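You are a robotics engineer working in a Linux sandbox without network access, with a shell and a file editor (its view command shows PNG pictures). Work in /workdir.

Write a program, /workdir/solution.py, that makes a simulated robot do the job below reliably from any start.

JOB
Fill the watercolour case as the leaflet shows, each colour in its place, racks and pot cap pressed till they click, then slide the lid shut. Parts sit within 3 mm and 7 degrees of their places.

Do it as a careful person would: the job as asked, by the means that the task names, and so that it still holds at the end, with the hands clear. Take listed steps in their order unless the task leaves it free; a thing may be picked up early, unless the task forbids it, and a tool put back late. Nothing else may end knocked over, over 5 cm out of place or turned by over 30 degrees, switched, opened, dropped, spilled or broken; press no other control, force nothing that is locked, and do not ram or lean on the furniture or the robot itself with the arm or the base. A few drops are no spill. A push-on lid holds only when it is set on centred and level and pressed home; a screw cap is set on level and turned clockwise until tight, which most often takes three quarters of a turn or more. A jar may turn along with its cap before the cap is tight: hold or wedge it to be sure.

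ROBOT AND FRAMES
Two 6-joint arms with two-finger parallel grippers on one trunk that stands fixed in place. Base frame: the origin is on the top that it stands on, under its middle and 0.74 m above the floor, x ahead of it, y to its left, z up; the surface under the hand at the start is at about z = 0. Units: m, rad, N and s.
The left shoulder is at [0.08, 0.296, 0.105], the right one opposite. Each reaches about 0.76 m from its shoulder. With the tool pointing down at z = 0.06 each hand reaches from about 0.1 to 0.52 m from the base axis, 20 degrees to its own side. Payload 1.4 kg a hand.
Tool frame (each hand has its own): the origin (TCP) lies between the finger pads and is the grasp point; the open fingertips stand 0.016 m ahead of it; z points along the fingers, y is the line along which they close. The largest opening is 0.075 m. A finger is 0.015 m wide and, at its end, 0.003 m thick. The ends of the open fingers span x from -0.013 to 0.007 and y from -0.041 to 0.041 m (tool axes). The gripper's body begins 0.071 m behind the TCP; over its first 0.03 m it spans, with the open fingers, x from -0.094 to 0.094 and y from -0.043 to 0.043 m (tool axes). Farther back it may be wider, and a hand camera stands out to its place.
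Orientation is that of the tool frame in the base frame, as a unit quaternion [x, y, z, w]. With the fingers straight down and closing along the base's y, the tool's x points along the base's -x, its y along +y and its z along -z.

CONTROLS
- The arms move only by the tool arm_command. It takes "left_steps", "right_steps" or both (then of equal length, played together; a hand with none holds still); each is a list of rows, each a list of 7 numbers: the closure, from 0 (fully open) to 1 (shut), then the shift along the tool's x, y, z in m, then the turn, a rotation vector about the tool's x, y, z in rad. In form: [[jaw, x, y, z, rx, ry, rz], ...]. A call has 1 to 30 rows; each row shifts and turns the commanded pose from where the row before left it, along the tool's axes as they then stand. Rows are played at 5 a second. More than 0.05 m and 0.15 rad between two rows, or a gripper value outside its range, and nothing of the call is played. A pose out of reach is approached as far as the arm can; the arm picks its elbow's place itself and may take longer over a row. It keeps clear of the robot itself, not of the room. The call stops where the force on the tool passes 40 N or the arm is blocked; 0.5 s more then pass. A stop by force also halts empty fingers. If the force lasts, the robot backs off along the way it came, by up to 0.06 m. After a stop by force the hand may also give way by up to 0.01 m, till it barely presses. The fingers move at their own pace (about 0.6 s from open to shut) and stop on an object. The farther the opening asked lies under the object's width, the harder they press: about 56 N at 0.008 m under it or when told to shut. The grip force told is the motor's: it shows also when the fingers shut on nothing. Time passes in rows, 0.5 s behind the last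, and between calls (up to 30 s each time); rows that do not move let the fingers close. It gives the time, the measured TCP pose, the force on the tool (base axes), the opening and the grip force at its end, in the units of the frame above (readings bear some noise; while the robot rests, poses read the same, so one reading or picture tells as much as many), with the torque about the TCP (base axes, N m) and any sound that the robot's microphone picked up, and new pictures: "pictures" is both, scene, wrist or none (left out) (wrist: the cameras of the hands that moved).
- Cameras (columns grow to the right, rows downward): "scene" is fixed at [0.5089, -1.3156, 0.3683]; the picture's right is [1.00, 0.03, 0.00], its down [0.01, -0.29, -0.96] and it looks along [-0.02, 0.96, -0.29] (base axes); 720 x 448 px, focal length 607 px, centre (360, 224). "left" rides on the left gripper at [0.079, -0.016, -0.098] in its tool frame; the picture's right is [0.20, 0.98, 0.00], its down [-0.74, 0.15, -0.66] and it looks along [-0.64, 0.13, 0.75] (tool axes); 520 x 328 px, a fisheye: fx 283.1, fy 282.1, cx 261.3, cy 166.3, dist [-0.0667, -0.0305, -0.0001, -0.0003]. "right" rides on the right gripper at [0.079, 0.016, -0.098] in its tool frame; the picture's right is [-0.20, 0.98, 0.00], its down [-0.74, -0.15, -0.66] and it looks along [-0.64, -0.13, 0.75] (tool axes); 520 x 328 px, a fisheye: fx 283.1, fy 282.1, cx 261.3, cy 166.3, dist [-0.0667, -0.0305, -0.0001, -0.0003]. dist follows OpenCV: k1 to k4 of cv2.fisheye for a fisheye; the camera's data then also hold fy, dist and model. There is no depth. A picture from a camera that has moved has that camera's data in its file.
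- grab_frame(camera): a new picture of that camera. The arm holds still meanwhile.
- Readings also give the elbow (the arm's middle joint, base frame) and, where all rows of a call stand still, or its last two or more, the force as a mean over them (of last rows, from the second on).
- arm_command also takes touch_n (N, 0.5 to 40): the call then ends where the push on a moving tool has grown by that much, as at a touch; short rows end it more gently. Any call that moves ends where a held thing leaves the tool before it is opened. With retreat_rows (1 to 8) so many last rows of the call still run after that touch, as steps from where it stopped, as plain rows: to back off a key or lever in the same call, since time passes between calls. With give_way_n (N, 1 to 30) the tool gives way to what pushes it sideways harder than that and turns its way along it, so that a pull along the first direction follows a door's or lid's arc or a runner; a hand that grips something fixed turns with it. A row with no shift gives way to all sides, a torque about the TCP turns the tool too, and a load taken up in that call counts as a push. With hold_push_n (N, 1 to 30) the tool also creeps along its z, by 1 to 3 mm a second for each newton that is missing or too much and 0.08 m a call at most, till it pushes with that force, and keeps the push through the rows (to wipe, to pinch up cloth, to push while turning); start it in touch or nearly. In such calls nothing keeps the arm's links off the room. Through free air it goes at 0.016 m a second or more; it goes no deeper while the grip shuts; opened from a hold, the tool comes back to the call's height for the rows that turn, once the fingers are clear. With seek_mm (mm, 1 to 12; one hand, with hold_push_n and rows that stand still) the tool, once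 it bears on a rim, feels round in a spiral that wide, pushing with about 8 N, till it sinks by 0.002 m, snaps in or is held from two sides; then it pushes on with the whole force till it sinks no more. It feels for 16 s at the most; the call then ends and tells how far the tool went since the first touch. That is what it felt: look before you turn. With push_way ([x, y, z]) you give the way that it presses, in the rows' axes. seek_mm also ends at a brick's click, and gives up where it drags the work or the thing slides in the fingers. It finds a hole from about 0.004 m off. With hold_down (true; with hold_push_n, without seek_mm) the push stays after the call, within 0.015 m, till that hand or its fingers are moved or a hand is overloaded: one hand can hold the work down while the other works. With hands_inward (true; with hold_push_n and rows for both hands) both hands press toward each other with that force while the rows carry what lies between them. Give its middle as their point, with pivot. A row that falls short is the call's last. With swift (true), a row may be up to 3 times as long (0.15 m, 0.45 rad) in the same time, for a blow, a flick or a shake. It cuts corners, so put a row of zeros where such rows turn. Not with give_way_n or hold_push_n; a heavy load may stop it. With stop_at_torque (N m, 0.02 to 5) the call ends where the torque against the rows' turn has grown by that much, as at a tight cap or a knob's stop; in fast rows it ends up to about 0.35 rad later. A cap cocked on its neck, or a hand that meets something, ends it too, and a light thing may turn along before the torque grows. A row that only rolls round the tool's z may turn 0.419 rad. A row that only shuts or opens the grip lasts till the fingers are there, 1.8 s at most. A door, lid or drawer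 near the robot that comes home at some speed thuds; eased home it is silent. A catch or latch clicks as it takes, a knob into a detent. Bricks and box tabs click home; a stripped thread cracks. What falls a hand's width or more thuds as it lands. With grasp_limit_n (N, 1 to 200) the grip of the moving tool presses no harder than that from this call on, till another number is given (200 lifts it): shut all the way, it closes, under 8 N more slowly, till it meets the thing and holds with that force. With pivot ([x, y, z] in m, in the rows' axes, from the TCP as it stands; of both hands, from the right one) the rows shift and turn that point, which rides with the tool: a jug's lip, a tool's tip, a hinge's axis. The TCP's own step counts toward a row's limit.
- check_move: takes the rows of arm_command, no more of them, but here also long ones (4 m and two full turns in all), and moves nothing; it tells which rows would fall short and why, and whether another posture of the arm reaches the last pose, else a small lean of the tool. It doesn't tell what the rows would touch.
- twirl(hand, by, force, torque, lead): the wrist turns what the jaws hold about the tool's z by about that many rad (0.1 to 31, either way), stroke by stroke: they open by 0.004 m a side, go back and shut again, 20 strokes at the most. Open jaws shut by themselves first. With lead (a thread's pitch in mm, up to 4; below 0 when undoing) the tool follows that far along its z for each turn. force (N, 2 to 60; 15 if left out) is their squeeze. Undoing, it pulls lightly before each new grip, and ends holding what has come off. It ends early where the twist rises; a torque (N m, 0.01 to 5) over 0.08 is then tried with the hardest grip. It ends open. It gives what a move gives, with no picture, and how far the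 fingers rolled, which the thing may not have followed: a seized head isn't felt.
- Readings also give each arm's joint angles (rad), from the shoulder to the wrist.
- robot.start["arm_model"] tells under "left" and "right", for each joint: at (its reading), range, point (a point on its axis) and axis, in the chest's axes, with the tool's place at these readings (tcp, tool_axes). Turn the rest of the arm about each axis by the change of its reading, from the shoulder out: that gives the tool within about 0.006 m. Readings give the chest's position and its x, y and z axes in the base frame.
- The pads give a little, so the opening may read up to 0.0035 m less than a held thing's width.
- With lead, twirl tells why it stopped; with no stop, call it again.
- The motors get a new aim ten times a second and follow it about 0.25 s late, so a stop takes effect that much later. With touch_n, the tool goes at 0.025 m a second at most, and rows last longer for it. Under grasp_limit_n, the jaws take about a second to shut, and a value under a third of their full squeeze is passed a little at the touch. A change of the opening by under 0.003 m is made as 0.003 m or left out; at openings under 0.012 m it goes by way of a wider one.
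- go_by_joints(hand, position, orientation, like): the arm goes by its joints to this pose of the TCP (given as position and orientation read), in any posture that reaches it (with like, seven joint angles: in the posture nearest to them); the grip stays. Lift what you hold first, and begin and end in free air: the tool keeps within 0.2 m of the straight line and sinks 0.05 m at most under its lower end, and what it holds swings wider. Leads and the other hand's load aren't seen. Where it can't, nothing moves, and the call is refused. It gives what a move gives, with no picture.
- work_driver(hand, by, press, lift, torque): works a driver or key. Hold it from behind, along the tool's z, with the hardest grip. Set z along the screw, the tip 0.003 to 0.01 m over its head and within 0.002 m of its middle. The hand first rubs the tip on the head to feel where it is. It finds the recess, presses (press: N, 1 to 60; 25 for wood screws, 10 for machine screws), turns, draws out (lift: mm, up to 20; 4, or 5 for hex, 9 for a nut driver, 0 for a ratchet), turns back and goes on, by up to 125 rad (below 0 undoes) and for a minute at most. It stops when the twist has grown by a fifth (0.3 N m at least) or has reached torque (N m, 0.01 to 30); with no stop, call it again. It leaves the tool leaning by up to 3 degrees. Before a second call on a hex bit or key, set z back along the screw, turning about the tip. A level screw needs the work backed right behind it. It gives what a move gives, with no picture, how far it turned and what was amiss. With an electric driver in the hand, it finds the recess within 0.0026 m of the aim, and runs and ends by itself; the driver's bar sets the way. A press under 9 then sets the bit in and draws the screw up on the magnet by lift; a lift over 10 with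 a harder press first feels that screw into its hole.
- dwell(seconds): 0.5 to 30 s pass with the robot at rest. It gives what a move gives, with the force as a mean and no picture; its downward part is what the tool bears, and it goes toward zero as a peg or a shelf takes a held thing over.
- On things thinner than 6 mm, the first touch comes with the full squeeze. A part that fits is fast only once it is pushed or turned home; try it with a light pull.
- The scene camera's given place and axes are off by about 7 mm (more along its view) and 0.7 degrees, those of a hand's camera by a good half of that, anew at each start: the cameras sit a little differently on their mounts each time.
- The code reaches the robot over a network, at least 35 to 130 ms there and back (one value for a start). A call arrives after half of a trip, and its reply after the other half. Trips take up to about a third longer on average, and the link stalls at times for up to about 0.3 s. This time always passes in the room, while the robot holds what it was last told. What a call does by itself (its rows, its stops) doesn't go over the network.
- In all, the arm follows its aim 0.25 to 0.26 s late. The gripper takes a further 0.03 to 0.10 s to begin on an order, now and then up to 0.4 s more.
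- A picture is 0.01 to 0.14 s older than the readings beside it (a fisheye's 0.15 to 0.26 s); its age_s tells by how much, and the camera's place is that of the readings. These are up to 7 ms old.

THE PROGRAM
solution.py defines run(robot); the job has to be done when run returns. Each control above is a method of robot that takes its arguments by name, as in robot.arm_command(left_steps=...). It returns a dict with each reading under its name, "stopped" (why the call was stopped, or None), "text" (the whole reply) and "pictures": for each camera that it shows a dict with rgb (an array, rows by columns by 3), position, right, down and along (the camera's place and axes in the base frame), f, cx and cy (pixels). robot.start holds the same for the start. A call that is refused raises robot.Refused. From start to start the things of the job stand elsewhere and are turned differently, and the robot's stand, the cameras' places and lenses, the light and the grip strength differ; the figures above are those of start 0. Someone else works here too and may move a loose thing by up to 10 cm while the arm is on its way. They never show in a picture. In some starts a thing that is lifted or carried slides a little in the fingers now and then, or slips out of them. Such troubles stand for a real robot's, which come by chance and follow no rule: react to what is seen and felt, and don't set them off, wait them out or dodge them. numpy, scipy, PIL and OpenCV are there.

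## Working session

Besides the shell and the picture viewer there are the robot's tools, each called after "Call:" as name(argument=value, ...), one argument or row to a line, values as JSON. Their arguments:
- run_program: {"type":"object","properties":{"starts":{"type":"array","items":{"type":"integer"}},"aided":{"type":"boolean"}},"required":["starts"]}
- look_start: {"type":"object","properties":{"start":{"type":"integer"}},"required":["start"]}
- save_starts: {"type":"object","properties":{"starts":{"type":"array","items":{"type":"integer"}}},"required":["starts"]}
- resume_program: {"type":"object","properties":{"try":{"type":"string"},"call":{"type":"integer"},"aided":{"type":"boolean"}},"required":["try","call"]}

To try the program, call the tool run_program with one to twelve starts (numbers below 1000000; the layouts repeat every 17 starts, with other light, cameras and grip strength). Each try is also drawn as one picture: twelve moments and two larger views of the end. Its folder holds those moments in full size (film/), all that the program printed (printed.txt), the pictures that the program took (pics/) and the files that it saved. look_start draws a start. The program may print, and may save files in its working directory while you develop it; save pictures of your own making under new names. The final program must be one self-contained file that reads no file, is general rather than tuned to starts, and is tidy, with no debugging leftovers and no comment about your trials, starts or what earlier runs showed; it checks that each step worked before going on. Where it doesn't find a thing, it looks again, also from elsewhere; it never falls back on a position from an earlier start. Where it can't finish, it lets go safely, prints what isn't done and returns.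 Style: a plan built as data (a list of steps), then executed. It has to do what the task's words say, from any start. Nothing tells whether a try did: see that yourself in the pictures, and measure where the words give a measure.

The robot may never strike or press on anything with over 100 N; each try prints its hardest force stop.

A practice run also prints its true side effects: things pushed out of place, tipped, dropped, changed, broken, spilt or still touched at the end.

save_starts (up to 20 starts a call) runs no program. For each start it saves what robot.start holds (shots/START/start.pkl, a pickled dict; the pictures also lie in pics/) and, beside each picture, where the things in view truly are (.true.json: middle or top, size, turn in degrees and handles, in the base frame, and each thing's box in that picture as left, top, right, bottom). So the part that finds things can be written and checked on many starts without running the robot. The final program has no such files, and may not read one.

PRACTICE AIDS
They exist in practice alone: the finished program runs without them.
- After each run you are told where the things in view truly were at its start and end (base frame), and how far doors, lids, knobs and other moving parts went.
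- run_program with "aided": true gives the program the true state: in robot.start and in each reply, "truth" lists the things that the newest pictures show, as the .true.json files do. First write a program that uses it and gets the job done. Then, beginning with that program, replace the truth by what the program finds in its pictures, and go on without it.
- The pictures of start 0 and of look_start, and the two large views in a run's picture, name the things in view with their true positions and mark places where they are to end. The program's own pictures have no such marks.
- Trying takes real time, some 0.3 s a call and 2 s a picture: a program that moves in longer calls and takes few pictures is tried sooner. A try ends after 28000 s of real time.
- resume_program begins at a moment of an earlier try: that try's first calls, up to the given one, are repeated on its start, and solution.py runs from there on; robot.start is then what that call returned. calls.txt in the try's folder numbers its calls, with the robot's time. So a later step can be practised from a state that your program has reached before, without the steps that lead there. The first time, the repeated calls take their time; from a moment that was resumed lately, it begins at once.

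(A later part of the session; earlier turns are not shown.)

```bash
cd /workdir && sed -i '$ d' dev.py && sed -i 's/^import pickle,glob,sys,time$/import pickle,glob,sys,time\nKINDS=sum(LOOK_ALIKES,())/' dbg.py && ./build.sh && cat dl.py | head -20; grep -n "TROUBLE\|search\|again" runs/064_start84/notes.txt | sed 's/np.float64//g' | cut -c1-260 | head -8; grep -n "TROUBLE\|SITS cap\|== pot cap" runs/064_start69/notes.txt | cut -c1-150 | head -14; (python t52.py 1 5 10 > o1.txt 2>&1 & python t52.py 6 12 16 > o2.txt 2>&1; wait; cat o1.txt o2.txt)
```

```text
# load a checkpoint offline
from vw import *
import lib,types
def loadck(run,name):
    class U(pickle.Unpickler):
        def persistent_load(s,n): return None if n=='SPY' else getattr(lib,n)
    return U(open(rundir(run)+'/ck_%s.pkl'%name,'rb')).load()[1]
def mm(x): return '[%.1f %.1f %.1f | %.1f %.1f %.1f]'%(*(x[:3]/MM),*(x[3:]/DEG))
lib.note=lambda *a:print(*[mm(x) if isinstance(x,np.ndarray) and x.shape==(6,) else x for x in a])
40:120 TROUBLE outer well the well is not where it was t0 200s
41:145 search 8 views; found [('brush', (0.78)), ('cap', (0.68)), ('well', (0.59)), ('pot', (0.68))] 18
42:151   again [('lid', (0.9)), ('rack', (0.9)), ('rack', (0.87)), ('black', (0.81)), ('orange', (0.8)), ('red', (0.74)), ('blue', (0.74)), ('brown', (0.72)), ('green', (0.71)), ('purple', (0.69)), ('teal', (0.69)), ('yellow', (0.66)), ('pink', (0.65)), ('brus
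47:154 TROUBLE outer well the well is not where it was t1 240s
61:268 search 33 views; found [('lid', (0.92)), ('rack', (0.86)), ('rack', (0.85)), ('brush', (0.78)), ('cap', (0.68)), ('well', (0.49)), ('pot', (0.55)), ('black', (0.82)), ('brown', (0.79)), ('blue', (0.78)), ('red', (0.75)), ('green', (0.75)), ('purple', (0
62:294   again [('lid', (0.92)), ('rack', (0.86)), ('rack', (0.85)), ('brush', (0.64)), ('cap', (0.69)), ('well', (0.48)), ('pot', (0.52)), ('black', (0.82)), ('brown', (0.79)), ('blue', (0.78)), ('green', (0.77)), ('purple', (0.76)), ('orange', (0.76)), ('red
80:313 TROUBLE outer well the well was not gripped t2 469s
81:342 search 9 views; found [('brush', (0.79)), ('cap', (0.7)), ('well', (0.64))] 18
76:175 == pot cap right False cost 0.9 r 0.57 tilt 30>30 w 43 c 0.0
85:192 == pot cap right True cost 0.3 r 0.39 tilt 0>0 w 43 c 0.0
98:213 SITS cap [0.5, 0.49] [ 0.7 -4.6 -1.2] 
102:216 SITS cap [0.5, 0.49, 0.43] [ 0.6 -4.8 -1.5] 
107:220 SITS cap [0.51, 0.5, 0.42, 0.45] [ 0.8 -5.4 -3.3] 
109:220 TROUBLE pot cap the pot cap is not to be seen in its seat t0 337s
127:263 SITS cap [0.55, 0.53] [ 0.9 -4.4 -0.4] 
131:266 SITS cap [0.55, 0.53, 0.54] [ 1.1 -4.5 -0.9] 
136:269 SITS cap [0.55, 0.53, 0.53, 0.44] [ 1.3 -4.4 -0.5] 
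137:269 == pot cap right True cost 0.2 r 0.37 tilt 13>8 w 43 c 0.0
151:290 SITS cap [0.3, 0.12] [1.5 0.6 6.3] 
155:293 SITS cap [0.3, 0.12, 0.24] [1.6 0.9 5.8] 
160:296 SITS cap [0.3, 0.12, 0.24, 0.2] [ 2.7 -0.1  3. ] 
162:296 TROUBLE pot cap the pot cap is not to be seen in its seat t1 424s
1 61s 
   brown pan 11s: r46>0(1.1)/l0 r29>32(0.5)/l27 r0>0(0.0)
   outer well 11s: PINCH r52>0(5.2)/l0 r14>14(0.1)
   lid 18s: r0.71 rem4.7 Sc(39/57 t0 r0.32) Sc(19/19 t14 r0.27) Sb(14/14 t30 r0.54) r29>30(0.5)/l0 r0>0(0.0) e0.0
   put the board back 0s: Sb(15/15 t22 r0.39)
5 56s 
   purple pan 2s: Dp(96,t14,g2.3) r7>7(0.3)
   teal pan 2s: Dp(96,t14,g2.0) r22>22(0.3)/l0 r0>0(0.0)
   brown pan 3s: Dp(60,t14,g1.3) r0>0(0.0)/l0 r0>0(0.0)
   outer well 11s: PINCH r40>0(3.9)/l0 r14>14(0.1)
   lid 19s: r0.66 rem3.7 Sc(38/57 t0 r0.30) Sc(20/20 t14 r0.26) Sb(14/14 t30 r0.55) r21>22(0.3)/l0 r7>7(0.0) e0.0
   put the board back 0s: Sb(14/14 t30 r0.41)
10 49s 
   teal pan 2s: Dp(96,t14,g2.3) r0>0(0.0)
   brown pan 0s: Dp(84,t14,g2.1) r0>0(0.0)
   pot 7s: PINCH r47>0(4.2)/l0 r0>0(0.0)
   pot cap 2s: Dc(96,t50,g1.2) Dc(96,t40,g1.7) r30>30(1.2)/l0 r0>0(0.5)
   lid 16s: r0.74 rem7.7 Sc(47/47 t14 r0.40) Sb(9/9 t22 r0.53) Dl(96,t30,g2.6) r37>37(0.8)/l0 r0>0(0.0) e0.0
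   put the board back 0s: Sb(9/9 t22 r0.44)
6 58s 
   purple pan 0s: Dp(96,t14,g2.1) r14>14(0.7)
   pot cap 2s: Dc(96,t50,g2.4) r44>45(1.4)/l0 r0>0(0.5)
   lid 15s: r0.68 rem4.2 Sc(54/54 t14 r0.37) Sb(14/14 t30 r0.57) r29>30(0.5)/l0 r7>7(0.0) e0.0
   put the board back 0s: Sb(14/14 t30 r0.42)
12 70s 
   orange pan 10s: r18>29(0.2)/l0 r29>32(0.5)/l27 r0>0(0.0)
   red pan 0s: Dp(72,t29,g1.4) r7>7(0.7)
   pot 9s: PINCH r47>0(4.2)/l0 r0>0(0.0)
   lid 14s: r0.68 rem3.8 Sc(30/30 t14 r0.22) Sb(13/13 t30 r0.55) r29>30(0.5)/l0 r0>0(0.0) e0.0
   put the board back 0s: Sb(13/13 t30 r0.42)
16 60s 
   outer well 9s: PINCH r57>0(4.9)/l0 r14>14(0.1)
   lid 14s: r0.67 rem4.0 Sc(42/45 t14 r0.35) Sc(5/5 t14 r0.44) Sb(14/14 t30 r0.56) r22>22(0.4)/l0 r7>7(0.0) e0.0
   put the board back 0s: Sb(14/14 t30 r0.41)
```

```bash
cd /workdir && cat > t125.py <<'E'
# t125.py RUN ck a-b [c-d case views] [radius]: replay find_parts of a search
from dl import *
w=loadck(sys.argv[1],sys.argv[2]);room=w.room;V,_=views_of(sys.argv[1]);lib.note=lambda *a:None
def rng(s): a,b=map(int,s.split('-'));return [v for c,v in V.items() if a<=c<=b]
views=rng(sys.argv[3]);cv=w.aligned(rng(sys.argv[4])) if len(sys.argv)>4 else []
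middle=w.busy.tool[:3,3]
P=bench_points(room,whole=True);P=P[norm(P[:,:2]-middle[:2])<.24]
known=[p for p in room.parts if p.seat is not None or norm((p.middle-middle)[:2])>.17];room.parts=list(known);t=time.time()
find_parts(room,views,P,cv,.35)
print(len(views),len(cv),'%.0fs'%(time.time()-t),' '.join('%s(%.0f %.0f %.0f t%.0f s%.2f)'%(p.colour or p.kind.name,*p.middle/MM,tilt_of(p.T)/DEG,p.score) for p in room.parts[len(known):]))
E
grep -n "" runs/064_start69/notes.txt | sed -n 163,172p | cut -c1-140; python t125.py 064_start84 t0 121-145; python t125.py 064_start84 t0 121-151; python t110.py 064_start84 well 0 160 | head -4;  python t110.py 064_start84 pot 0 160 | head -3
```

```text
163:391 find_box case 0.86
164:391 relocate 0.88 n 145 [8.6 2.9 -1.8 | -0.4 0.2 -2.5]
165:391 relocate 0.92 n 84 [0.3 0.5 -0.0 | -0.1 -0.0 -0.6]
166:391 relocate 0.87 n 49 [-1.1 1.6 0.0 | 1.2 1.1 -1.8]
167:391 relocate 0.93 n 93 [-1.2 -1.5 -2.3 | -0.3 -0.1 2.3]
168:391 relocate 0.70 n 588 [1.8 0.8 -0.1 | -0.3 0.2 -0.4]
169:391 relocate 0.62 n 355 [1.0 -1.4 -0.6 | -1.5 -0.4 0.0]
170:391 relocate 0.73 n 355 [-0.4 0.5 -0.7 | 0.0 0.3 0.3]
171:391 relocate 0.82 n 341 [-2.7 -0.2 -2.0 | -0.3 0.4 -0.0]
172:404 case 0.86 n 380 [-0.9 2.2 -0.8 | -0.1 0.5 0.4]
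8 0 2s brush(630 -539 18 t0 s0.78) cap(604 -675 11 t15 s0.68) pot(512 -592 10 t2 s0.68) well(716 -652 10 t15 s0.59)
10 0 3s brush(631 -540 18 t0 s0.79) cap(604 -675 11 t15 s0.68) pot(512 -592 10 t2 s0.68) well(718 -656 9 t2 s0.43)
1 mixing well [705.0, -644.0, 12.0] 60.0 t 17 | 1 mixing well [583.0, -551.0, 15.0] -174.0 t 0 | 83 mixing well [568.0, -546.0, 67.0] -174.0 t 0 | 85 mixing well [418.0, -193.0, 64.0] -127.0 t 0 | 87 mixing well [426.0, -191.0, 11.0] -128.0 t 3 | 105 mixing well [425.0, -191.0, 62.0] -127.0 t 1 | 107 mixing well [382.0, -361.0, 74.0] 177.0 t 1 | 109 mixing well [381.0, -364.0, 26.0] 176.0 t 1 | 111 mixing well [380.0, -363.0, 21.0] 178.0 t 0 | 
1 rinsing pot [505.0, -584.0, 16.0] 42.0 t 12 | 
```

```bash
cd /workdir && python t111.py 064_start84 t2 | grep -o "\(well\|pot\|cap\)([^)]*)"; sed -i 's/<.24\]/<R+.07]/; s/>.17\]/>R]/; s/^middle=/R=float(os.environ.get("R",.17));middle=/; s/^from dl import \*/from dl import *\nimport os/' t125.py && R=9 python t125.py 064_start84 t1 155-255 | grep -o "\(well\|pot\|cap\)([^)]*)" ; python - <<'E'
from dl import *
V,_=views_of('064_start69');print([c for c in V if 296<c<412])
E
```

```text
cap(603 -676 12 t15 s0.69)
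well(519 -581 11 t28 s0.48)
pot(742 -555 25 t33 s0.52)
cap(603 -675 11 t15 s0.68)
pot(512 -590 12 t7 s0.82)
[300, 303, 306, 309, 312, 315, 318, 321, 324, 327, 330, 333, 336, 339, 342, 345, 348, 351, 354, 357, 360, 363, 366, 369, 372, 375, 379, 382, 385, 388, 391, 395, 398, 401, 404, 407, 411]
```

```bash
cd /workdir && R=9 python t125.py 064_start84 t1 155-294 | grep -o "^[0-9 s]*\|\(well\|pot\|cap\)([^)]*)"; python t125.py 064_start69 t1 297-391 395-404 | grep -o "^[0-9 s]*\|\(well\|pot\|cap\)([^)]*)"; python - <<'E'
from dl import *
w=loadck('064_start69','t1');print(fmt([p for p in w.room.parts if p.kind is POT_KIND][0].T))
E
python t108.py 064_start69 395 404 $(python -c "
from dl import *
w=loadck('064_start69','t1');print('%.3f,%.3f,0.04'%tuple([p for p in w.room.parts if p.kind is POT_KIND][0].T[:2,3]))")
```

```text
45 0 13s 
cap(603 -676 12 t15 s0.69)
pot(512 -590 12 t8 s0.86)
well(719 -654 9 t2 s0.43)
31 4 6s 
cap(444 -313 39 t24 s0.57)
(431.1 -306.9 12.4 y-46.9 t0.0)
4
```

View /workdir/pics/a.png

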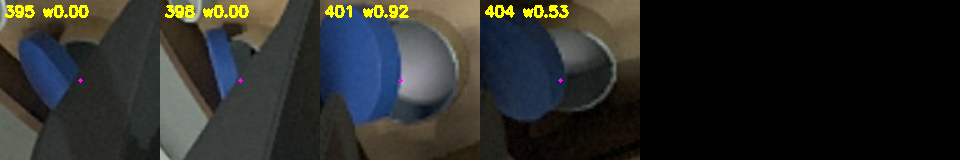

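```bash
cd /workdir && cat > x22.t <<'E'
RESUME = ('@R', '@C')
def experiment(w):
    global QUIET
    QUIET = True
    for s in PLAN[@E:]: w.done[s.name] = None
    w.misfits.clear()
    if RESUME[1][0] == 't': w.recover(False)
    global TRIES
    TRIES = 4
    left = work(w)
    print("LEFT", [s.name for s in left][:2], "real %.0f" % (_time.time() - T0))
E
cat > rs.sh <<'E'
#!/bin/bash
# rs.sh RUN ck END : build a resume test that stops before PLAN[END]
cd /workdir; sed "s/@R/$1/; s/@C/$2/; s/@E/$3/" x22.t > x22.py; ./build.sh dev.py x22.py; grep " $2 [0-9]*s$" runs/$1/notes.txt | cut -c1-100
E
chmod +x rs.sh; ./rs.sh 064_start69 t0 20
```

```text
220 TROUBLE pot cap the pot cap is not to be seen in its seat t0 337s
```

Call:
resume_program(
  try="064_start69",
  call=220,
  aided=true,
)

```text
start 69: the program ran to its end; ended at 509 s after 68 calls; force stops 0; side effects: none; picture: runs/065_start69/film.png
truly, at the start (base frame, m): watercolour case middle [0.386, -0.365, 0.026], turned 29.0 degrees; paint pan middle [0.141, -0.054, 0.013], turned 134.0 degrees; paint pan middle [0.401, -0.018, 0.011], turned 112.0 degrees; paint pan middle [0.174, -0.086, 0.013], turned -141.0 degrees; paint pan middle [0.384, -0.127, 0.01], turned 61.0 degrees; paint pan middle [0.11, -0.178, 0.013], turned -142.0 degrees; paint pan middle [0.319, 0.061, 0.01], turned 45.0 degrees; paint pan middle [0.245, 0.094, 0.013], turned -80.0 degrees; paint pan middle [0.116, -0.361, 0.007], turned -34.0 degrees; paint pan middle [0.338, -0.147, 0.013], turned -176.0 degrees; mixing well middle [0.441, -0.592, 0.009], turned -121.0 degrees; mixing well middle [0.703, -0.658, 0.012], turned 138.0 degrees; rinsing pot middle [0.454, -0.706, 0.012], turned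 125.0 degrees; travel brush middle [0.621, -0.54, 0.018], turned -45.0 degrees; sliding lid middle [0.741, -0.525, 0.025], turned 136.0 degrees; pan rack middle [0.308, -0.004, 0.011], turned -45.0 degrees
truly, at the end (base frame, m): watercolour case middle [0.386, -0.365, 0.026], turned 29.0 degrees; paint pan middle [0.141, -0.054, 0.013], turned 134.0 degrees; paint pan middle [0.401, -0.018, 0.011], turned 112.0 degrees; paint pan middle [0.174, -0.086, 0.013], turned -141.0 degrees; paint pan middle [0.384, -0.127, 0.01], turned 61.0 degrees; paint pan middle [0.11, -0.178, 0.013], turned -142.0 degrees; paint pan middle [0.319, 0.061, 0.01], turned 45.0 degrees; paint pan middle [0.245, 0.094, 0.013], turned -80.0 degrees; paint pan middle [0.116, -0.361, 0.007], turned -34.0 degrees; paint pan middle [0.338, -0.147, 0.013], turned -176.0 degrees; mixing well middle [0.456, -0.36, 0.021], turned -136.0 degrees; mixing well middle [0.489, -0.342, 0.021], turned -63.0 degrees; rinsing pot middle [0.445, -0.3, 0.024], turned 120.0 degrees; travel brush middle [0.621, -0.54, 0.018], turned -45.0 degrees; sliding lid middle [0.742, -0.525, 0.025], turned 136.0 degrees; pan rack middle [0.308, -0.004, 0.011], turned -45.0 degrees
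LEFT [] real 242
```

```bash
cd /workdir && grep -v "relocate\|find_box\| case 0" runs/065_start69/notes.txt | sed 's/np.float64//g' | cut -c1-150; ./rs.sh 064_start78 t3 20
```

```text
257 search 8 views; found [('cap', (0.75))] 18
257 STEP pot cap s18 212s
260 SITS cap [0.53] [ 1.1 -4.2  1.1] 
263 SITS cap [0.53, 0.51] [ 0.8 -4.4 -0.4] 
266 SITS cap [0.53, 0.51, 0.51] [ 1.1 -4.5 -1.1] 
269 SITS cap [0.53, 0.51, 0.51, 0.36] [ 1.3 -4.6 -0.9] 
269 == nudge [ 1.3 -4.6 -0.9] cost 0.0
274 nudged [0.6 -2.6 -0.3 | -0.1 0.3 -0.1] [ 5.7 -1.1  0.6]
279 SITS cap [0.45, 0.55] [-1.1  0.6  1.8] 
279 STEP click the pot cap s19 232s
285 press 6 [-2.9 -1.5 0.4 | -0.3 0.3 -0.3] [-0.3  0.1  7.9] None
286   >> heard: snap
286 press 12 [-2.8 -2.0 -1.6 | -0.5 0.3 -0.3] [ 0.9 -0.2 15.1] snap
288 PRESSED 
462 TROUBLE click the pot cap there was no click t3 611s
```

Call:
resume_program(
  try="064_start78",
  call=462,
  aided=true,
)

```text
start 78: the program ran to its end; ended at 1168 s after 251 calls; force stops 0; side effects: none; picture: runs/066_start78/film.png
truly, at the start (base frame, m): watercolour case middle [0.374, -0.371, 0.026], turned 59.0 degrees; paint pan middle [0.121, -0.162, 0.013], turned -10.0 degrees; paint pan middle [0.382, -0.049, 0.013], turned 47.0 degrees; paint pan middle [0.105, -0.076, 0.013], turned 2.0 degrees; paint pan middle [0.338, -0.013, 0.013], turned -78.0 degrees; paint pan middle [0.204, -0.104, 0.013], turned 56.0 degrees; paint pan middle [0.139, -0.224, 0.011], turned -62.0 degrees; paint pan middle [0.159, -0.019, 0.013], turned -50.0 degrees; paint pan middle [0.125, -0.348, 0.007], turned 108.0 degrees; paint pan middle [0.281, -0.177, 0.013], turned -45.0 degrees; mixing well middle [0.51, -0.483, 0.015], turned -118.0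 degrees; mixing well middle [0.554, -0.593, 0.015], turned -63.0 degrees; rinsing pot middle [0.601, -0.754, 0.012], turned -72.0 degrees; travel brush middle [0.609, -0.521, 0.018], turned -46.0 degrees; sliding lid middle [0.778, -0.49, 0.023], turned 102.0 degrees; pan rack middle [0.241, 0.087, 0.011], turned -22.0 degrees
truly, at the end (base frame, m): watercolour case middle [0.374, -0.371, 0.026], turned 59.0 degrees; paint pan middle [0.121, -0.162, 0.013], turned -10.0 degrees; paint pan middle [0.382, -0.049, 0.013], turned 47.0 degrees; paint pan middle [0.105, -0.076, 0.013], turned 2.0 degrees; paint pan middle [0.338, -0.013, 0.013], turned -78.0 degrees; paint pan middle [0.204, -0.104, 0.013], turned 56.0 degrees; paint pan middle [0.139, -0.224, 0.011], turned -62.0 degrees; paint pan middle [0.159, -0.019, 0.013], turned -50.0 degrees; paint pan middle [0.125, -0.348, 0.007], turned 108.0 degrees; paint pan middle [0.281, -0.177, 0.013], turned -45.0 degrees; mixing well middle [0.433, -0.332, 0.021], turned 89.0 degrees; mixing well middle [0.452, -0.299, 0.021], turned 25.0 degrees; rinsing pot middle [0.393, -0.286, 0.024], turned -151.0 degrees; travel brush middle [0.594, -0.501, 0.018], turned -51.0 degrees; sliding lid middle [0.769, -0.486, 0.023], turned 103.0 degrees; pan rack middle [0.241, 0.087, 0.011], turned -22.0 degrees
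pot cap: the pot cap is out of reach
pot cap: the pot cap is out of reach
pot cap: the pot cap is out of reach
pot cap: the pot cap is out of reach
LEFT ['pot cap', 'click the pot cap'] real 596
```

```bash
cd /workdir && grep -v "relocate\|find_box\| case 0" runs/066_start78/notes.txt | sed 's/np.float64//g' | cut -c1-150 | head -24
```

```text
499 search 8 views; found [('cap', (0.81)), ('black', (0.61))] 18
505   again [('lid', (0.87)), ('rack', (0.86)), ('rack', (0.86)), ('red', (0.8)), ('green', (0.76)), ('teal', (0.75)), ('brown', (0.73)), ('purple', (
505 STEP pot cap s18 374s
505 == pot cap right True cost 0.0 r 0.33 tilt 2>0 w 43 c 0.0
508 spot cap None ['0.75'] [-2.9 1.4 -0.6 | -0.2 -0.3 -0.4] tilt 2
508   mouth 0.76 32 False
508 replan gap -983.4 [-3.3 1.4 10.0 | 67.1 166.6 3.1]
508 EXC 
508 TROUBLE pot cap the pot cap is out of reach t0 382s
545 search 8 views; found [('cap', (0.68)), ('black', (0.73))] 18
545 STEP pot cap None
545 == pot cap right True cost 0.0 r 0.34 tilt 7>0 w 43 c 0.0
548 spot cap None ['0.75', '0.73'] [-3.5 1.9 -0.9 | -2.5 -0.5 -1.6] tilt 5
548   mouth 0.63 32 False
548 replan gap -971.1 [-4.0 1.1 9.9 | -23.8 177.3 16.5]
548 EXC 
548 TROUBLE pot cap the pot cap is out of reach t1 420s
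661 search 32 views; found [('lid', (0.91)), ('rack', (0.87)), ('rack', (0.82)), ('brush', (0.75)), ('cap', (0.71)), ('red', (0.84)), ('brown', (0.79)
667   again [('lid', (0.91)), ('rack', (0.87)), ('rack', (0.87)), ('brush', (0.75)), ('cap', (0.71)), ('red', (0.84)), ('brown', (0.79)), ('green', (0
667 STEP pot cap None
667 == pot cap right True cost 0.2 r 0.33 tilt 3>0 w 43 c 0.0
670 spot cap None ['0.74'] [1.2 5.0 -0.4 | -0.4 0.1 0.6] tilt 3
670   mouth 0.79 32 False
670 replan gap -1101.8 [1.6 5.0 10.0 | 175.9 -35.0 -8.6]
```

```bash
cd /workdir && cat > t126.py <<'E'
from dl import *
w=loadck('066_start78','s18');room=w.room;lib.note=lambda *a:None
part=[p for p in room.parts if p.kind is CAP_KIND][0];kind=part.kind;part.T=part.T@kind.overturn
arm=w.hands[0];G=GRASPS['cap'];B=room.boxes([part])
def best(T,taking): return np.round(grasp_costs(room,arm,G,T@kind.symmetry,B,taking,False).min(1),1)
np.set_printoptions(precision=1,linewidth=220)
print('here',best(part.T,True))
for place in free_places(room,part,w.hands)[:2]:
    for end in HALF_TURN:
        T=room.settled(kind,place@rot_z(end)@kind.rests[1]);print(fmt(T),'\n down',np.min([best(t,False) for t in leaning(kind,T,place,20)],0),'\n up  ',best(T,True))
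E
python t126.py; grep -n "def hand_balls" -A16 src/a_geometry.py | cut -d- -f2-
```

```text
here [inf inf inf inf inf inf inf inf inf inf inf inf inf inf inf 1.5 1.1 0.8 0.5 0.3 0.1 0.  0.  0.1 0.2 0.3 0.5 0.8 2.3 inf]
(222.9 -531.9 20.7 y-54.9 t90.0) 
 down [inf inf inf inf inf inf inf inf inf inf inf inf inf inf inf inf inf inf inf inf inf inf inf inf 1.8 1.1 0.8 0.5 0.3 0.2] 
 up   [inf inf inf inf inf inf inf inf inf inf inf inf inf inf inf inf inf inf inf inf inf inf inf inf inf inf inf 1.5 1.  0.7]
(228.6 -540.0 20.7 y125.1 t90.0) 
 down [inf inf inf inf inf inf inf inf inf 1.8 1.1 0.8 0.5 0.3 0.2 inf inf inf inf inf inf inf inf inf inf inf inf inf inf inf] 
 up   [inf inf inf inf inf inf inf inf inf inf inf inf 1.5 1.  0.7 inf inf inf inf inf inf inf inf inf inf inf inf inf inf inf]
(429.9 -154.1 20.7 y21.5 t90.0) 
 down [inf inf inf inf inf inf inf inf inf inf inf inf inf inf inf inf inf inf inf inf inf inf inf inf inf 1.4 0.8 0.5 0.3 0.2] 
 up   [inf inf inf inf inf inf inf inf inf inf inf inf inf inf inf inf inf inf inf inf inf inf inf inf inf inf inf inf 1.  0.7]
(439.2 -150.4 20.7 y-158.5 t90.0) 
 down [inf inf inf inf inf inf inf inf inf inf 1.4 0.8 0.5 0.3 0.2 inf inf inf inf inf inf inf inf inf inf inf inf inf inf inf] 
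 up   [inf inf inf inf inf inf inf inf inf inf inf inf inf 1.  0.7 inf inf inf inf inf inf inf inf inf inf inf inf inf inf inf]
240:def hand_balls(side, gap):
    camera = CAMERA_BALL + (0, -0.018 * side, 0, 0)
    return np.vstack([(FINGER_BALLS + (0, gap / 2, 0, 0)) * (1, s, 1, 1) for s in (1, -1)]
                     + [BODY_BALLS, camera])


def arm_balls(root, q):
    """Balls round the pillar and upper arm, balls round the forearm and wrist, and the tool pose."""
    base, shoulder, elbow, pitch, _, _, tool = links(root, q)
    upper = np.concatenate([placed(base, PILLAR_BALLS), placed(shoulder, UPPER_BALLS)], -2)
    return upper, np.concatenate([placed(elbow, FORE_BALLS), placed(pitch, MOTOR_BALLS)], -2), tool
```

```bash
cd /workdir && cat > e.py <<'E'
from ed import *
sub('j_grasps','''            stops += [stop(place @ rot_z(end), rest, 20) for place in places for end in HALF_TURN for rest in kind.rests[1:3] * toppled]''',
'''            ends = HALF_TURN + np.pi / 2 * kind.round
            stops += [stop(place @ rot_z(end), rest, 20) for place in places for end in ends for rest in kind.rests[1:3] * toppled]''')
E
python e.py; ./build.sh; cat > t127.py <<'E'
from dl import *
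w=loadck('066_start78','s18');room=w.room;lib.note=lambda *a:None
for kind,step in ((CAP_KIND,PLAN[18]),(WELL_KIND,PLAN[15]),(POT_KIND,PLAN[17])):
    part=[p for p in room.parts if p.kind is kind][0];keep=part.T,part.seat;part.seat=None
    part.T=room.settled(kind,(flat(.3,-.55,0) if kind is not CAP_KIND else part.T)@kind.overturn) if kind is not CAP_KIND else part.T@kind.overturn
    for _ in range(4):
        t=time.time();m=first_move(room,w.hands,part,room.case.T@step.T,w.hands)
        if m is None: print(kind.name,None);break
        print(kind.name,'%.0fs'%(time.time()-t),m.last,'%.1f'%m.cost,'tilt %.0f>%.0f'%(tilt_of(m.start@m.grasp.T@DOWN)/DEG,tilt_of(m.end@m.grasp.shut@DOWN)/DEG),fmt(m.end))
        if m.last: break
        part.T=room.settled(kind,levelled(m.end))
    part.T,part.seat=keep
E
python t127.py
```

```text
cap 3s False 0.8 tilt 39>33 (314.4 -574.5 22.9 y42.1 t110.0)
cap 2s False 0.9 tilt 40>24 (224.4 -534.0 9.7 y-54.9 t28.0)
cap 0s True 0.5 tilt 0>0 (391.2 -281.8 29.4 y44.2 t0.0)
well 5s False 0.7 tilt 38>32 (219.2 -540.5 19.8 y35.1 t110.0)
well 2s False 0.3 tilt 23>39 (222.5 -538.2 7.5 y-144.9 t28.0)
well 2s True 0.0 tilt 8>8 (431.2 -327.7 12.4 y-105.8 t0.0)
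pot None
```

```bash
cd /workdir && cat > e.py <<'E'
from ed import *
sub('j_grasps','''            ends = HALF_TURN + np.pi / 2 * kind.round
            stops += [stop(place @ rot_z(end), rest, 20) for''','''            ends, lean = HALF_TURN + np.pi / 2 * kind.round, 0 if kind is CAP_KIND else 20
            stops += [stop(place @ rot_z(end), rest, lean) for''')
E
python e.py; ./build.sh; python t127.py | head -3;  ./rs.sh 064_start78 t3 20
```

```text
cap 3s False 1.5 tilt 54>40 (307.2 -581.0 20.7 y132.1 t90.0)
cap 2s False 1.2 tilt 38>24 (223.8 -537.3 9.7 y-144.9 t28.0)
cap 0s True 0.5 tilt 0>0 (391.2 -281.8 29.4 y44.2 t0.0)
462 TROUBLE click the pot cap there was no click t3 611s
```

Call:
resume_program(
  try="064_start78",
  call=462,
  aided=false,
)

```text
start 78: the program ran to its end; ended at 1273 s after 308 calls; force stops 1, the hardest at 40 N; side effects: none; picture: runs/067_start78/film.png
truly, at the start (base frame, m): watercolour case middle [0.374, -0.371, 0.026], turned 59.0 degrees; paint pan middle [0.121, -0.162, 0.013], turned -10.0 degrees; paint pan middle [0.382, -0.049, 0.013], turned 47.0 degrees; paint pan middle [0.105, -0.076, 0.013], turned 2.0 degrees; paint pan middle [0.338, -0.013, 0.013], turned -78.0 degrees; paint pan middle [0.204, -0.104, 0.013], turned 56.0 degrees; paint pan middle [0.139, -0.224, 0.011], turned -62.0 degrees; paint pan middle [0.159, -0.019, 0.013], turned -50.0 degrees; paint pan middle [0.125, -0.348, 0.007], turned 108.0 degrees; paint pan middle [0.281, -0.177, 0.013], turned -45.0 degrees; mixing well middle [0.51, -0.483, 0.015], turned -118.0 degrees; mixing well middle [0.554, -0.593, 0.015], turned -63.0 degrees; rinsing pot middle [0.601, -0.754, 0.012], turned -72.0 degrees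; travel brush middle [0.609, -0.521, 0.018], turned -46.0 degrees; sliding lid middle [0.778, -0.49, 0.023], turned 102.0 degrees; pan rack middle [0.241, 0.087, 0.011], turned -22.0 degrees
truly, at the end (base frame, m): watercolour case middle [0.374, -0.371, 0.026], turned 59.0 degrees; paint pan middle [0.382, -0.049, 0.013], turned 47.0 degrees; paint pan middle [0.105, -0.076, 0.013], turned 2.0 degrees; paint pan middle [0.338, -0.013, 0.013], turned -78.0 degrees; paint pan middle [0.204, -0.104, 0.013], turned 56.0 degrees; paint pan middle [0.159, -0.019, 0.013], turned -50.0 degrees; paint pan middle [0.281, -0.177, 0.013], turned -45.0 degrees; rinsing pot middle [0.393, -0.286, 0.024], turned -151.0 degrees; travel brush middle [0.594, -0.501, 0.018], turned -51.0 degrees; sliding lid middle [0.769, -0.486, 0.023], turned 103.0 degrees; pan rack middle [0.241, 0.087, 0.011], turned -22.0 degrees; pan rack middle [0.308, -0.11, 0.011], turned -52.0 degrees; pot cap middle [0.246, -0.524, 0.005], turned 172.0 degrees; parts board middle [0.631, -0.471, 0.01], turned -51.0 degrees; parts board middle [0.23, -0.081, 0.003], turned -45.0 degrees
pot cap: the cap is not where it was
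pot cap: the cap is not where it was
pot cap: the cap is not where it was
pot cap: the right arm was held up: stopped in row 11 (right hand): the force on the tool passed its limit at 40 N (the readings are from after the stop); the commanded pose is now the measured one
LEFT ['pot cap', 'click the pot cap'] real 308
```

```bash
cd /workdir && grep -v "relocate\|find_box\| case 0\|miss\|settle" runs/067_start78/notes.txt | sed 's/np.float64//g' | cut -c1-130 | head -60
```

```text
499 search 8 views; found [('cap', (0.84)), ('black', (0.63))] 18
505   again [('lid', (0.87)), ('rack', (0.86)), ('rack', (0.86)), ('red', (0.8)), ('green', (0.76)), ('teal', (0.75)), ('brown', (
505 STEP pot cap s18 46s
505 == pot cap right True cost 0.0 r 0.33 tilt 2>0 w 43 c 0.0
508 spot cap None ['0.70'] [-3.2 0.3 -0.4 | 0.0 -0.1 0.0] tilt 3
508   mouth 0.77 32 False
508 replan gap -970.1 [-3.6 0.2 10.0 | 9.7 179.7 1.7]
508 == pot cap right False cost 1.6 r 0.33 tilt 54>40 w 43 c 0.0
511 spot cap None ['0.66'] [2.0 -1.1 -3.9 | 0.8 0.0 -9.8] tilt 177
511   mouth 0.29 32 True
511 replan gap -1013.1 [2.5 -1.0 -10.0 | -165.2 70.2 -6.7]
511 == pot cap right True cost 0.0 r 0.33 tilt 3>0 w 43 c 0.0
514 spot cap None ['0.71'] [-1.5 0.5 -0.5 | -0.1 0.0 -0.1] tilt 3
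514   mouth 0.78 32 False
514 replan gap -970.9 [-1.9 0.4 10.0 | 6.5 -179.9 -2.1]
514 == pot cap right False cost 1.6 r 0.33 tilt 54>40 w 43 c 0.0
517 spot cap None ['0.62'] [0.1 -4.9 -1.6 | 0.6 -1.5 -10.7] tilt 176
517   mouth 0.39 32 True
519 spot cap None ['0.68'] [1.5 0.7 -2.2 | 1.9 1.3 3.0] tilt 176
521 gap 41.6 17.6 [-1.   0.4  0.1]
526 held ['0.44', '0.67', '0.75'] 30 [-9.4 -0.5 14.6 | -0.8 3.4 1.2] gap 41.6
528 put [-2.3 -1.3 -3.5 | -0.3 0.6 -0.2]
532 spot cap None ['0.25'] [7.1 3.2 -1.1 | 0.0 -0.0 -3.9] tilt 90
532 EXC 
532 TROUBLE pot cap the cap is not where it was t0 84s
548 search 5 views; found [('cap', (0.63))] 18
554   again [('lid', (0.87)), ('rack', (0.86)), ('rack', (0.86)), ('red', (0.8)), ('green', (0.76)), ('teal', (0.75)), ('brown', (
554 STEP pot cap None
554 == pot cap right True cost 0.5 r 0.38 tilt 0>0 w 43 c 0.0
557 spot cap None ['0.75'] [-1.9 2.3 5.0 | -0.2 -0.0 0.1] tilt 0
557   mouth 0.87 32 False
557 replan gap -1145.8 [-1.9 2.4 10.0 | 127.0 127.3 -0.8]
557 == pot cap right False cost 1.5 r 0.37 tilt 45>45 w 43 c 0.0
560 spot cap None ['0.77'] [4.9 -7.6 -2.9 | 0.4 0.1 -3.9] tilt 180
560   mouth 0.51 32 True
562 feel: seen -2.9 felt [0.9 0.9] [-6.9  8.2 16.5] step 14 depth 8
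563 spot cap None ['0.76'] [2.7 -1.4 -1.8 | 0.6 0.6 -3.9] tilt 179
566 gap 42.2 18.4 [-1.6 -0.8 -1.2]
571 held ['0.82', '0.83', '0.83'] 48 [-1.7 -0.3 0.4 | 0.0 -0.5 -0.0] gap 42.2
573 put [-1.5 1.8 1.6 | 0.7 0.1 -0.4]
577 spot cap None ['0.36'] [13.4 7.8 -2.8 | -0.1 0.1 -1.3] tilt 90
577 EXC 
577 TROUBLE pot cap the cap is not where it was t1 127s
684 search 31 views; found [('lid', (0.89)), ('rack', (0.88)), ('rack', (0.83)), ('brush', (0.76)), ('cap', (0.61)), ('green', (0.
696   again [('lid', (0.89)), ('rack', (0.88)), ('rack', (0.83)), ('brush', (0.76)), ('cap', (0.59)), ('green', (0.78)), ('teal', 
696 STEP pot cap None
696 == pot cap right True cost 0.2 r 0.29 tilt 1>0 w 43 c 0.0
699 spot cap None ['0.71'] [-2.5 1.2 4.0 | -0.3 -0.0 0.1] tilt 0
699   mouth 0.85 32 False
699 replan gap -1369.9 [-2.4 1.1 10.0 | 156.0 89.2 0.0]
699 == pot cap right False cost 1.1 r 0.28 tilt 45>45 w 43 c 0.0
702 spot cap None ['0.72'] [-1.1 0.4 -1.8 | 0.2 0.6 4.0] tilt 179
702   mouth 0.62 32 True
704 feel: seen -0.4 felt [-0.8 -0.8] [-8.7 11.2 18.9] step 14 depth 8
705 spot cap None ['0.71'] [0.0 -0.5 -1.6 | 1.0 1.1 -0.4] tilt 178
715 gap 41.9 18.9 [-4.3 -2.5  0.5]
720 held ['0.20', '0.27', '0.79'] 51 [-9.5 -1.0 7.1 | -0.8 -1.4 0.8] gap 41.9
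722 put [-1.4 -0.7 -0.9 | -0.6 0.1 0.0]
726 spot cap None ['0.33'] [14.0 7.1 -0.1 | -0.1 0.1 6.7] tilt 90
726 EXC 
```

```bash
cd /workdir && grep -v "relocate\|find_box\| case 0" runs/067_start78/notes.txt | sed 's/np.float64//g' | cut -c1-150 | tail -14; python vw.py 067_start78 519 526 532 563 571 577 705 720 726 -s 1.8 -z 100 -c 3
```

```text
760   mouth 0.89 32 False
760 replan gap -951.2 [0.2 1.6 10.0 | 173.0 -48.8 -0.3]
760 == pot cap right False cost 1.1 r 0.29 tilt 45>45 w 43 c 0.0
763 spot cap None ['0.70'] [-2.7 -1.2 -1.8 | 0.6 0.6 -4.6] tilt 179
763   mouth 0.62 32 True
765 feel: seen -0.2 felt [-0.6 -0.6] [-10.6   9.   19.4] step 14 depth 8
766 spot cap None ['0.78'] [2.9 -0.7 -1.7 | 1.0 0.5 2.3] tilt 178
766 miss [ 3.4 -2.  -4.4]
768 settle [-0.6 -1.2 -2.6] [2000.0 13000.0 7000.0 | -1260.5 114.6 -401.1] [1500.0 3000.0 1200.0 | -120.3 74.5 -74.5]
769 settle [ 0.5 -0.9 -2.1] [2000.0 11000.0 7000.0 | -1260.5 114.6 -401.1] [2300.0 3600.0 1600.0 | -194.8 74.5 -108.9]
769 miss [ 0.5 -0.9 -2.1]
770   >> stops so far: 1, the hardest at 40 N | stopped in row 11 (right hand): the force on the tool passed its limit at 40 N (the readings are from 
770 EXC 
770 TROUBLE pot cap the right arm was held up: stopped in row 11 (right hand): the force on the tool passed its limit at 40 N (the readings are from a
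```

View /workdir/pics/a.png

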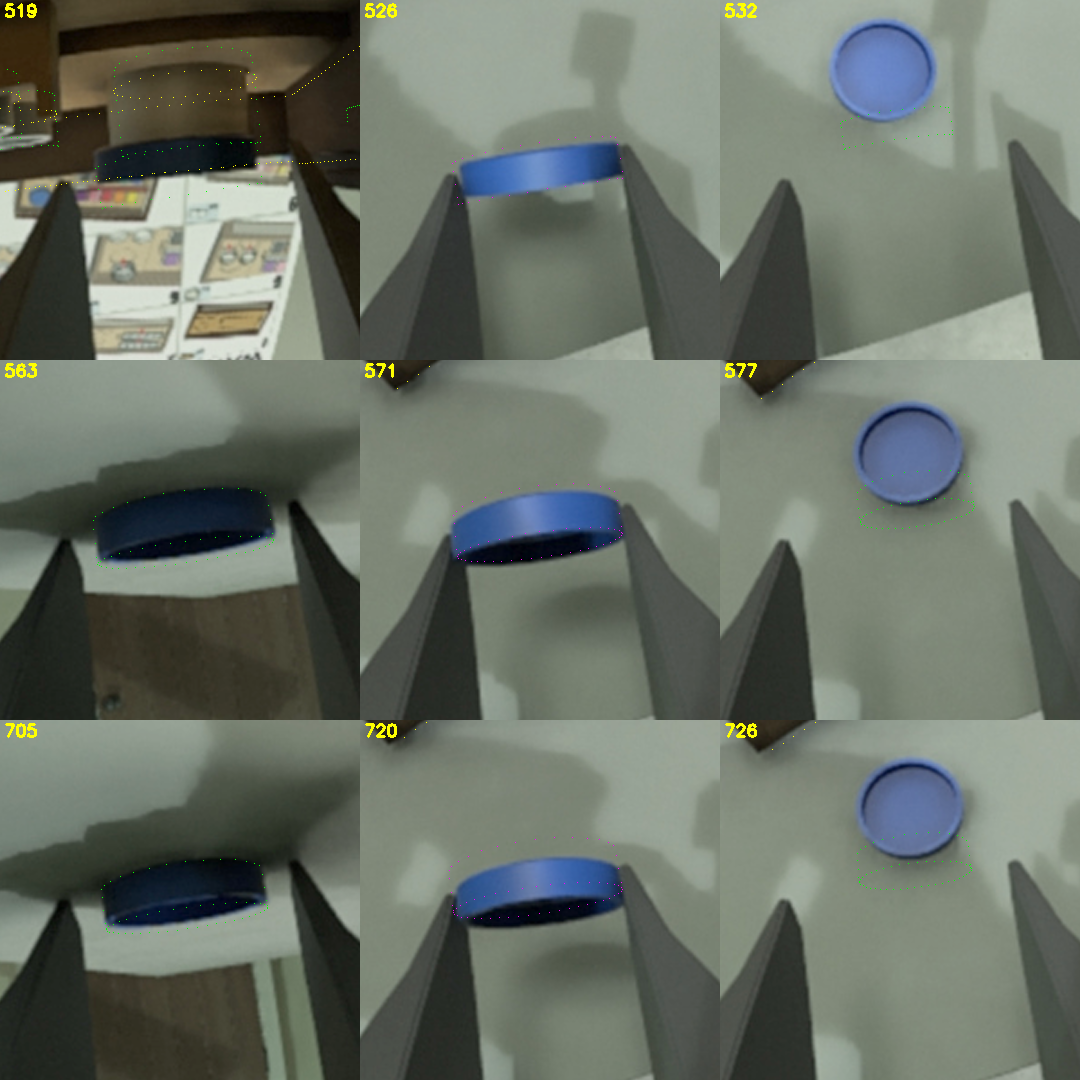

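```bash
cd /workdir && cat > e.py <<'E'
from ed import *
sub('j_grasps','''            ends, lean = HALF_TURN + np.pi / 2 * kind.round, 0 if kind is CAP_KIND else 20
            stops += [stop(place @ rot_z(end), rest, lean) for''','''            ends = HALF_TURN + np.pi / 2 * kind.round
            stops += [stop(place @ rot_z(end), rest, 20) for''')
sub('j_grasps','stops = [stop(place, kind.rests[0], 28) for place in places]','stops = [stop(place, kind.rests[0], 64 if kind is CAP_KIND and part.T[2, 2] < -0.7 else 28) for place in places]')
sub('j_grasps','''across((0, 0, 4.5), (0, 0, 1), 43, FROM_ABOVE, floor=1.2)''','''across((0, 0, 4.5), (0, 0, 1), 43, np.r_[FROM_ABOVE, -60, 60], floor=1.2)''')
sub('f_parts','rot_z(ALL_ROUND), (ON_SIDE,), (11, 11, 10), mouth=18.7)','rot_z(ALL_ROUND), (OVER,), (11, 11, 10), mouth=18.7)')
sub('k_handler','if kind.mouth and reach > 0.005 and abs(part.T[2, 2]) > 0.9:','if kind.mouth and reach > 0.005 and abs(part.T[2, :3] @ part.T[:3, :3].T @ unit(view.eye - part.middle)) > 0.6:')
sub('k_handler','abs(part.T[2, :3] @ part.T[:3, :3].T @ unit(view.eye - part.middle)) > 0.6','abs(part.T[2, 2]) > 0.9 and unit(view.eye - part.middle)[2] > 0.6')
E
python e.py; ./build.sh; python t127.py | head -4
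```

```text
cap None
well 5s False 0.7 tilt 38>32 (219.2 -540.5 19.8 y35.1 t110.0)
well 2s False 0.3 tilt 23>39 (222.5 -538.2 7.5 y-144.9 t28.0)
well 2s True 0.0 tilt 8>8 (431.2 -327.7 12.4 y-105.8 t0.0)
```

```bash
cd /workdir && cat > t126.py <<'E'
from dl import *
w=loadck('066_start78','s18');room=w.room;lib.note=lambda *a:None
part=[p for p in room.parts if p.kind is CAP_KIND][0];kind=part.kind;part.T=part.T@kind.overturn
arm=w.hands[0];G=GRASPS['cap'][17:];B=room.boxes([part])
def best(T,taking): return np.round(grasp_costs(room,arm,G,T@kind.symmetry,B,taking,False).min(1),1)
np.set_printoptions(precision=1,linewidth=220)
I=[0,1,13,14,15,16]
print('here',best(part.T,True)[I])
for place in free_places(room,part,w.hands):
    T=room.settled(kind,place);print(fmt(T),'take',best(T@kind.overturn,True)[I],*['\n   %d '%a+str(np.min([best(t,False) for t in leaning(kind,T,place,a)],0)[I]) for a in (64,70,76)])
E
python t126.py; grep -n "^CAMERA_BALL\|^BODY_BALLS\|^FINGER_BALLS" -A2 src/a_geometry.py
```

```text
here [1.5 1.1 2.3 inf 2.3 inf]
(225.7 -535.9 0.0 y-54.9 t0.0) take [inf 1.4 inf inf inf inf] 
   64 [inf inf inf inf inf inf] 
   70 [inf inf inf inf inf 1.2] 
   76 [inf inf inf 1.4 1.3 1. ]
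(434.5 -152.3 0.0 y21.5 t0.0) take [inf 1.4 inf inf inf inf] 
   64 [inf inf inf inf inf inf] 
   70 [inf inf inf inf inf 1.4] 
   76 [inf inf inf 2.3 inf 1. ]
(460.0 -640.0 0.0 y-40.4 t0.0) take [inf 1.4 inf inf inf inf] 
   64 [inf inf inf inf inf inf] 
   70 [inf inf inf inf inf 1.4] 
   76 [inf inf inf 1.4 inf 1.1]
(311.0 -577.6 0.0 y-47.9 t0.0) take [inf 1.4 inf inf inf inf] 
   64 [inf inf inf inf inf inf] 
   70 [inf inf inf inf inf 1.4] 
   76 [inf inf inf 1.4 1.5 1.1]
220:FINGER_BALLS = MM * np.array([[x, y, z, radius] for xs, y, z, radius in (
221-    ((4.5, -5), 1.3, 14, 2), ((4.5, -3.5, -11.5), 2, 6, 2.5), ((4, -7, -18), 2.5, -2, 3), ((3, -11, -24.6), 3.5, -11, 4),
222-    ((2, -14, -30.7), 5.5, -21, 6), ((0, -19, -37.8), 8, -32, 8), ((-3, -24, -45.3), 11, -45, 11), ((-3, -65), 12, -60, 12),
--
224:BODY_BALLS = MM * np.array(
225-    [[x, y, -80, 12] for x in (0, -28, -56, -83) for y in (-33, 0, 33)]
226-    + [[-44, 0, z, 36] for z in (-112, -140, -170)] + [[x, 0, -108, 10] for x in (5, 30, 55)])
227:CAMERA_BALL = MM * np.array([87, 0, -107, 21])
228-HAND_OUTLINE = MM * np.array([[0, 0, -20, 55], [-45, 0, -80, 65], [-44, 0, -150, 42], [20, 0, -95, 50], [85, 0, -107, 40]])
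229-UPPER_BALLS = np.array([[0, 0, z, 0.04 if z else 0.048] for z in np.linspace(0, UPPER_ARM, 7)]
```

```bash
cd /workdir && cat > e.py <<'E'
from ed import *
sub('j_grasps','''            ends = HALF_TURN + np.pi / 2 * kind.round
            stops += [stop(place @ rot_z(end), rest, 20) for''','''            ends, lean = HALF_TURN + np.pi / 2 * kind.round, 0 if kind is CAP_KIND else 20
            stops += [stop(place @ rot_z(end), rest, lean) for''')
sub('j_grasps','64 if kind is CAP_KIND and part.T[2, 2] < -0.7 else 28','28')
sub('j_grasps','''from_either_end(CAP_KIND, across((0, 0, 4.5), (0, 0, 1), 43, np.r_[FROM_ABOVE, -60, 60], floor=1.2)),''',
'''across((0, 0, 4.5), (0, 0, 1), 43, FROM_ABOVE, floor=1.2)
    + overturned(CAP_KIND, across((0, 0, 4.5), (0, 0, 1), 43, FROM_ABOVE[FROM_ABOVE <= 0], floor=1.2)),''')
cut('j_grasps','def from_either_end','def astride','''def overturned(kind, grasps):
    """The like of some grasps for a part that lies upside down."""
    return [replace(grasp, T=kind.overturn @ grasp.T, shut=kind.overturn @ grasp.shut, fitting=np.inf) for grasp in grasps]


''')
sub('f_parts','rot_z(ALL_ROUND), (OVER,), (11, 11, 10), mouth=18.7)','rot_z(ALL_ROUND), (ON_SIDE,), (11, 11, 10), mouth=18.7)')
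sub('a_geometry','[87, 0, -107, 21]','[87, 0, -107, 25]')
sub('k_handler','''        self.let_go(arm, move.grasp.opening)
        part.T = self.room.settled(part.kind, levelled(part.T))
''','''        if part.kind is CAP_KIND and abs(move.end[2, 2]) < 0.5:
            self.roll_over(arm)
        self.let_go(arm, move.grasp.opening)
        part.T = self.room.settled(part.kind, levelled(part.T))
''')
sub('k_handler','''    def put_away(self, arm):''','''    def roll_over(self, arm):
        """Let a cap that stands on its edge turn in a light grip, till it is bound to fall on its open end."""
        cap = arm.tool @ arm.hold
        way = -unit(cap[:3, 2] * (1, 1, 0))
        arm.grip(0, grasp_limit_n=5)
        arm.glide(pose(0.018 * way - 0.004 * UP) @ arm.tool, pace=0.004, forces=(-3 * UP, 2 * way - 3 * UP), still=2)
        arm.hold = inv(arm.tool) @ pose(cap[:3, 3] + 0.017 * way)

    def put_away(self, arm):''')
E
python e.py; ./build.sh; python t127.py | head -2; ./rs.sh 064_start78 t3 20
```

```text
cap 3s False 1.5 tilt 54>40 (307.2 -581.0 20.7 y132.1 t90.0)
cap 2s False 1.2 tilt 38>24 (223.8 -537.3 9.7 y-144.9 t28.0)
462 TROUBLE click the pot cap there was no click t3 611s
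```

Call:
resume_program(
  try="064_start78",
  call=462,
  aided=false,
)

```text
start 78: the program ran to its end; ended at 1013 s after 139 calls; force stops 0; side effects: none; picture: runs/068_start78/film.png
truly, at the start (base frame, m): watercolour case middle [0.374, -0.371, 0.026], turned 59.0 degrees; paint pan middle [0.121, -0.162, 0.013], turned -10.0 degrees; paint pan middle [0.382, -0.049, 0.013], turned 47.0 degrees; paint pan middle [0.105, -0.076, 0.013], turned 2.0 degrees; paint pan middle [0.338, -0.013, 0.013], turned -78.0 degrees; paint pan middle [0.204, -0.104, 0.013], turned 56.0 degrees; paint pan middle [0.139, -0.224, 0.011], turned -62.0 degrees; paint pan middle [0.159, -0.019, 0.013], turned -50.0 degrees; paint pan middle [0.125, -0.348, 0.007], turned 108.0 degrees; paint pan middle [0.281, -0.177, 0.013], turned -45.0 degrees; mixing well middle [0.51, -0.483, 0.015], turned -118.0 degrees; mixing well middle [0.554, -0.593, 0.015], turned -63.0 degrees; rinsing pot middle [0.601, -0.754, 0.012], turned -72.0 degrees; travel brush middle [0.609, -0.521, 0.018], turned -46.0 degrees; sliding lid middle [0.778, -0.49, 0.023], turned 102.0 degrees; pan rack middle [0.241, 0.087, 0.011], turned -22.0 degrees
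truly, at the end (base frame, m): watercolour case middle [0.374, -0.371, 0.026], turned 59.0 degrees; paint pan middle [0.121, -0.162, 0.013], turned -10.0 degrees; paint pan middle [0.382, -0.049, 0.013], turned 47.0 degrees; paint pan middle [0.105, -0.076, 0.013], turned 2.0 degrees; paint pan middle [0.338, -0.013, 0.013], turned -78.0 degrees; paint pan middle [0.204, -0.104, 0.013], turned 56.0 degrees; paint pan middle [0.139, -0.224, 0.011], turned -62.0 degrees; paint pan middle [0.159, -0.019, 0.013], turned -50.0 degrees; paint pan middle [0.125, -0.348, 0.007], turned 108.0 degrees; paint pan middle [0.281, -0.177, 0.013], turned -45.0 degrees; mixing well middle [0.433, -0.332, 0.021], turned 89.0 degrees; mixing well middle [0.452, -0.299, 0.021], turned 25.0 degrees; rinsing pot middle [0.393, -0.286, 0.024], turned -152.0 degrees; travel brush middle [0.594, -0.501, 0.018], turned -51.0 degrees; sliding lid middle [0.769, -0.486, 0.023], turned 103.0 degrees; pan rack middle [0.241, 0.087, 0.011], turned -22.0 degrees
pot cap: the cap is not where it was
LEFT [] real 159
```

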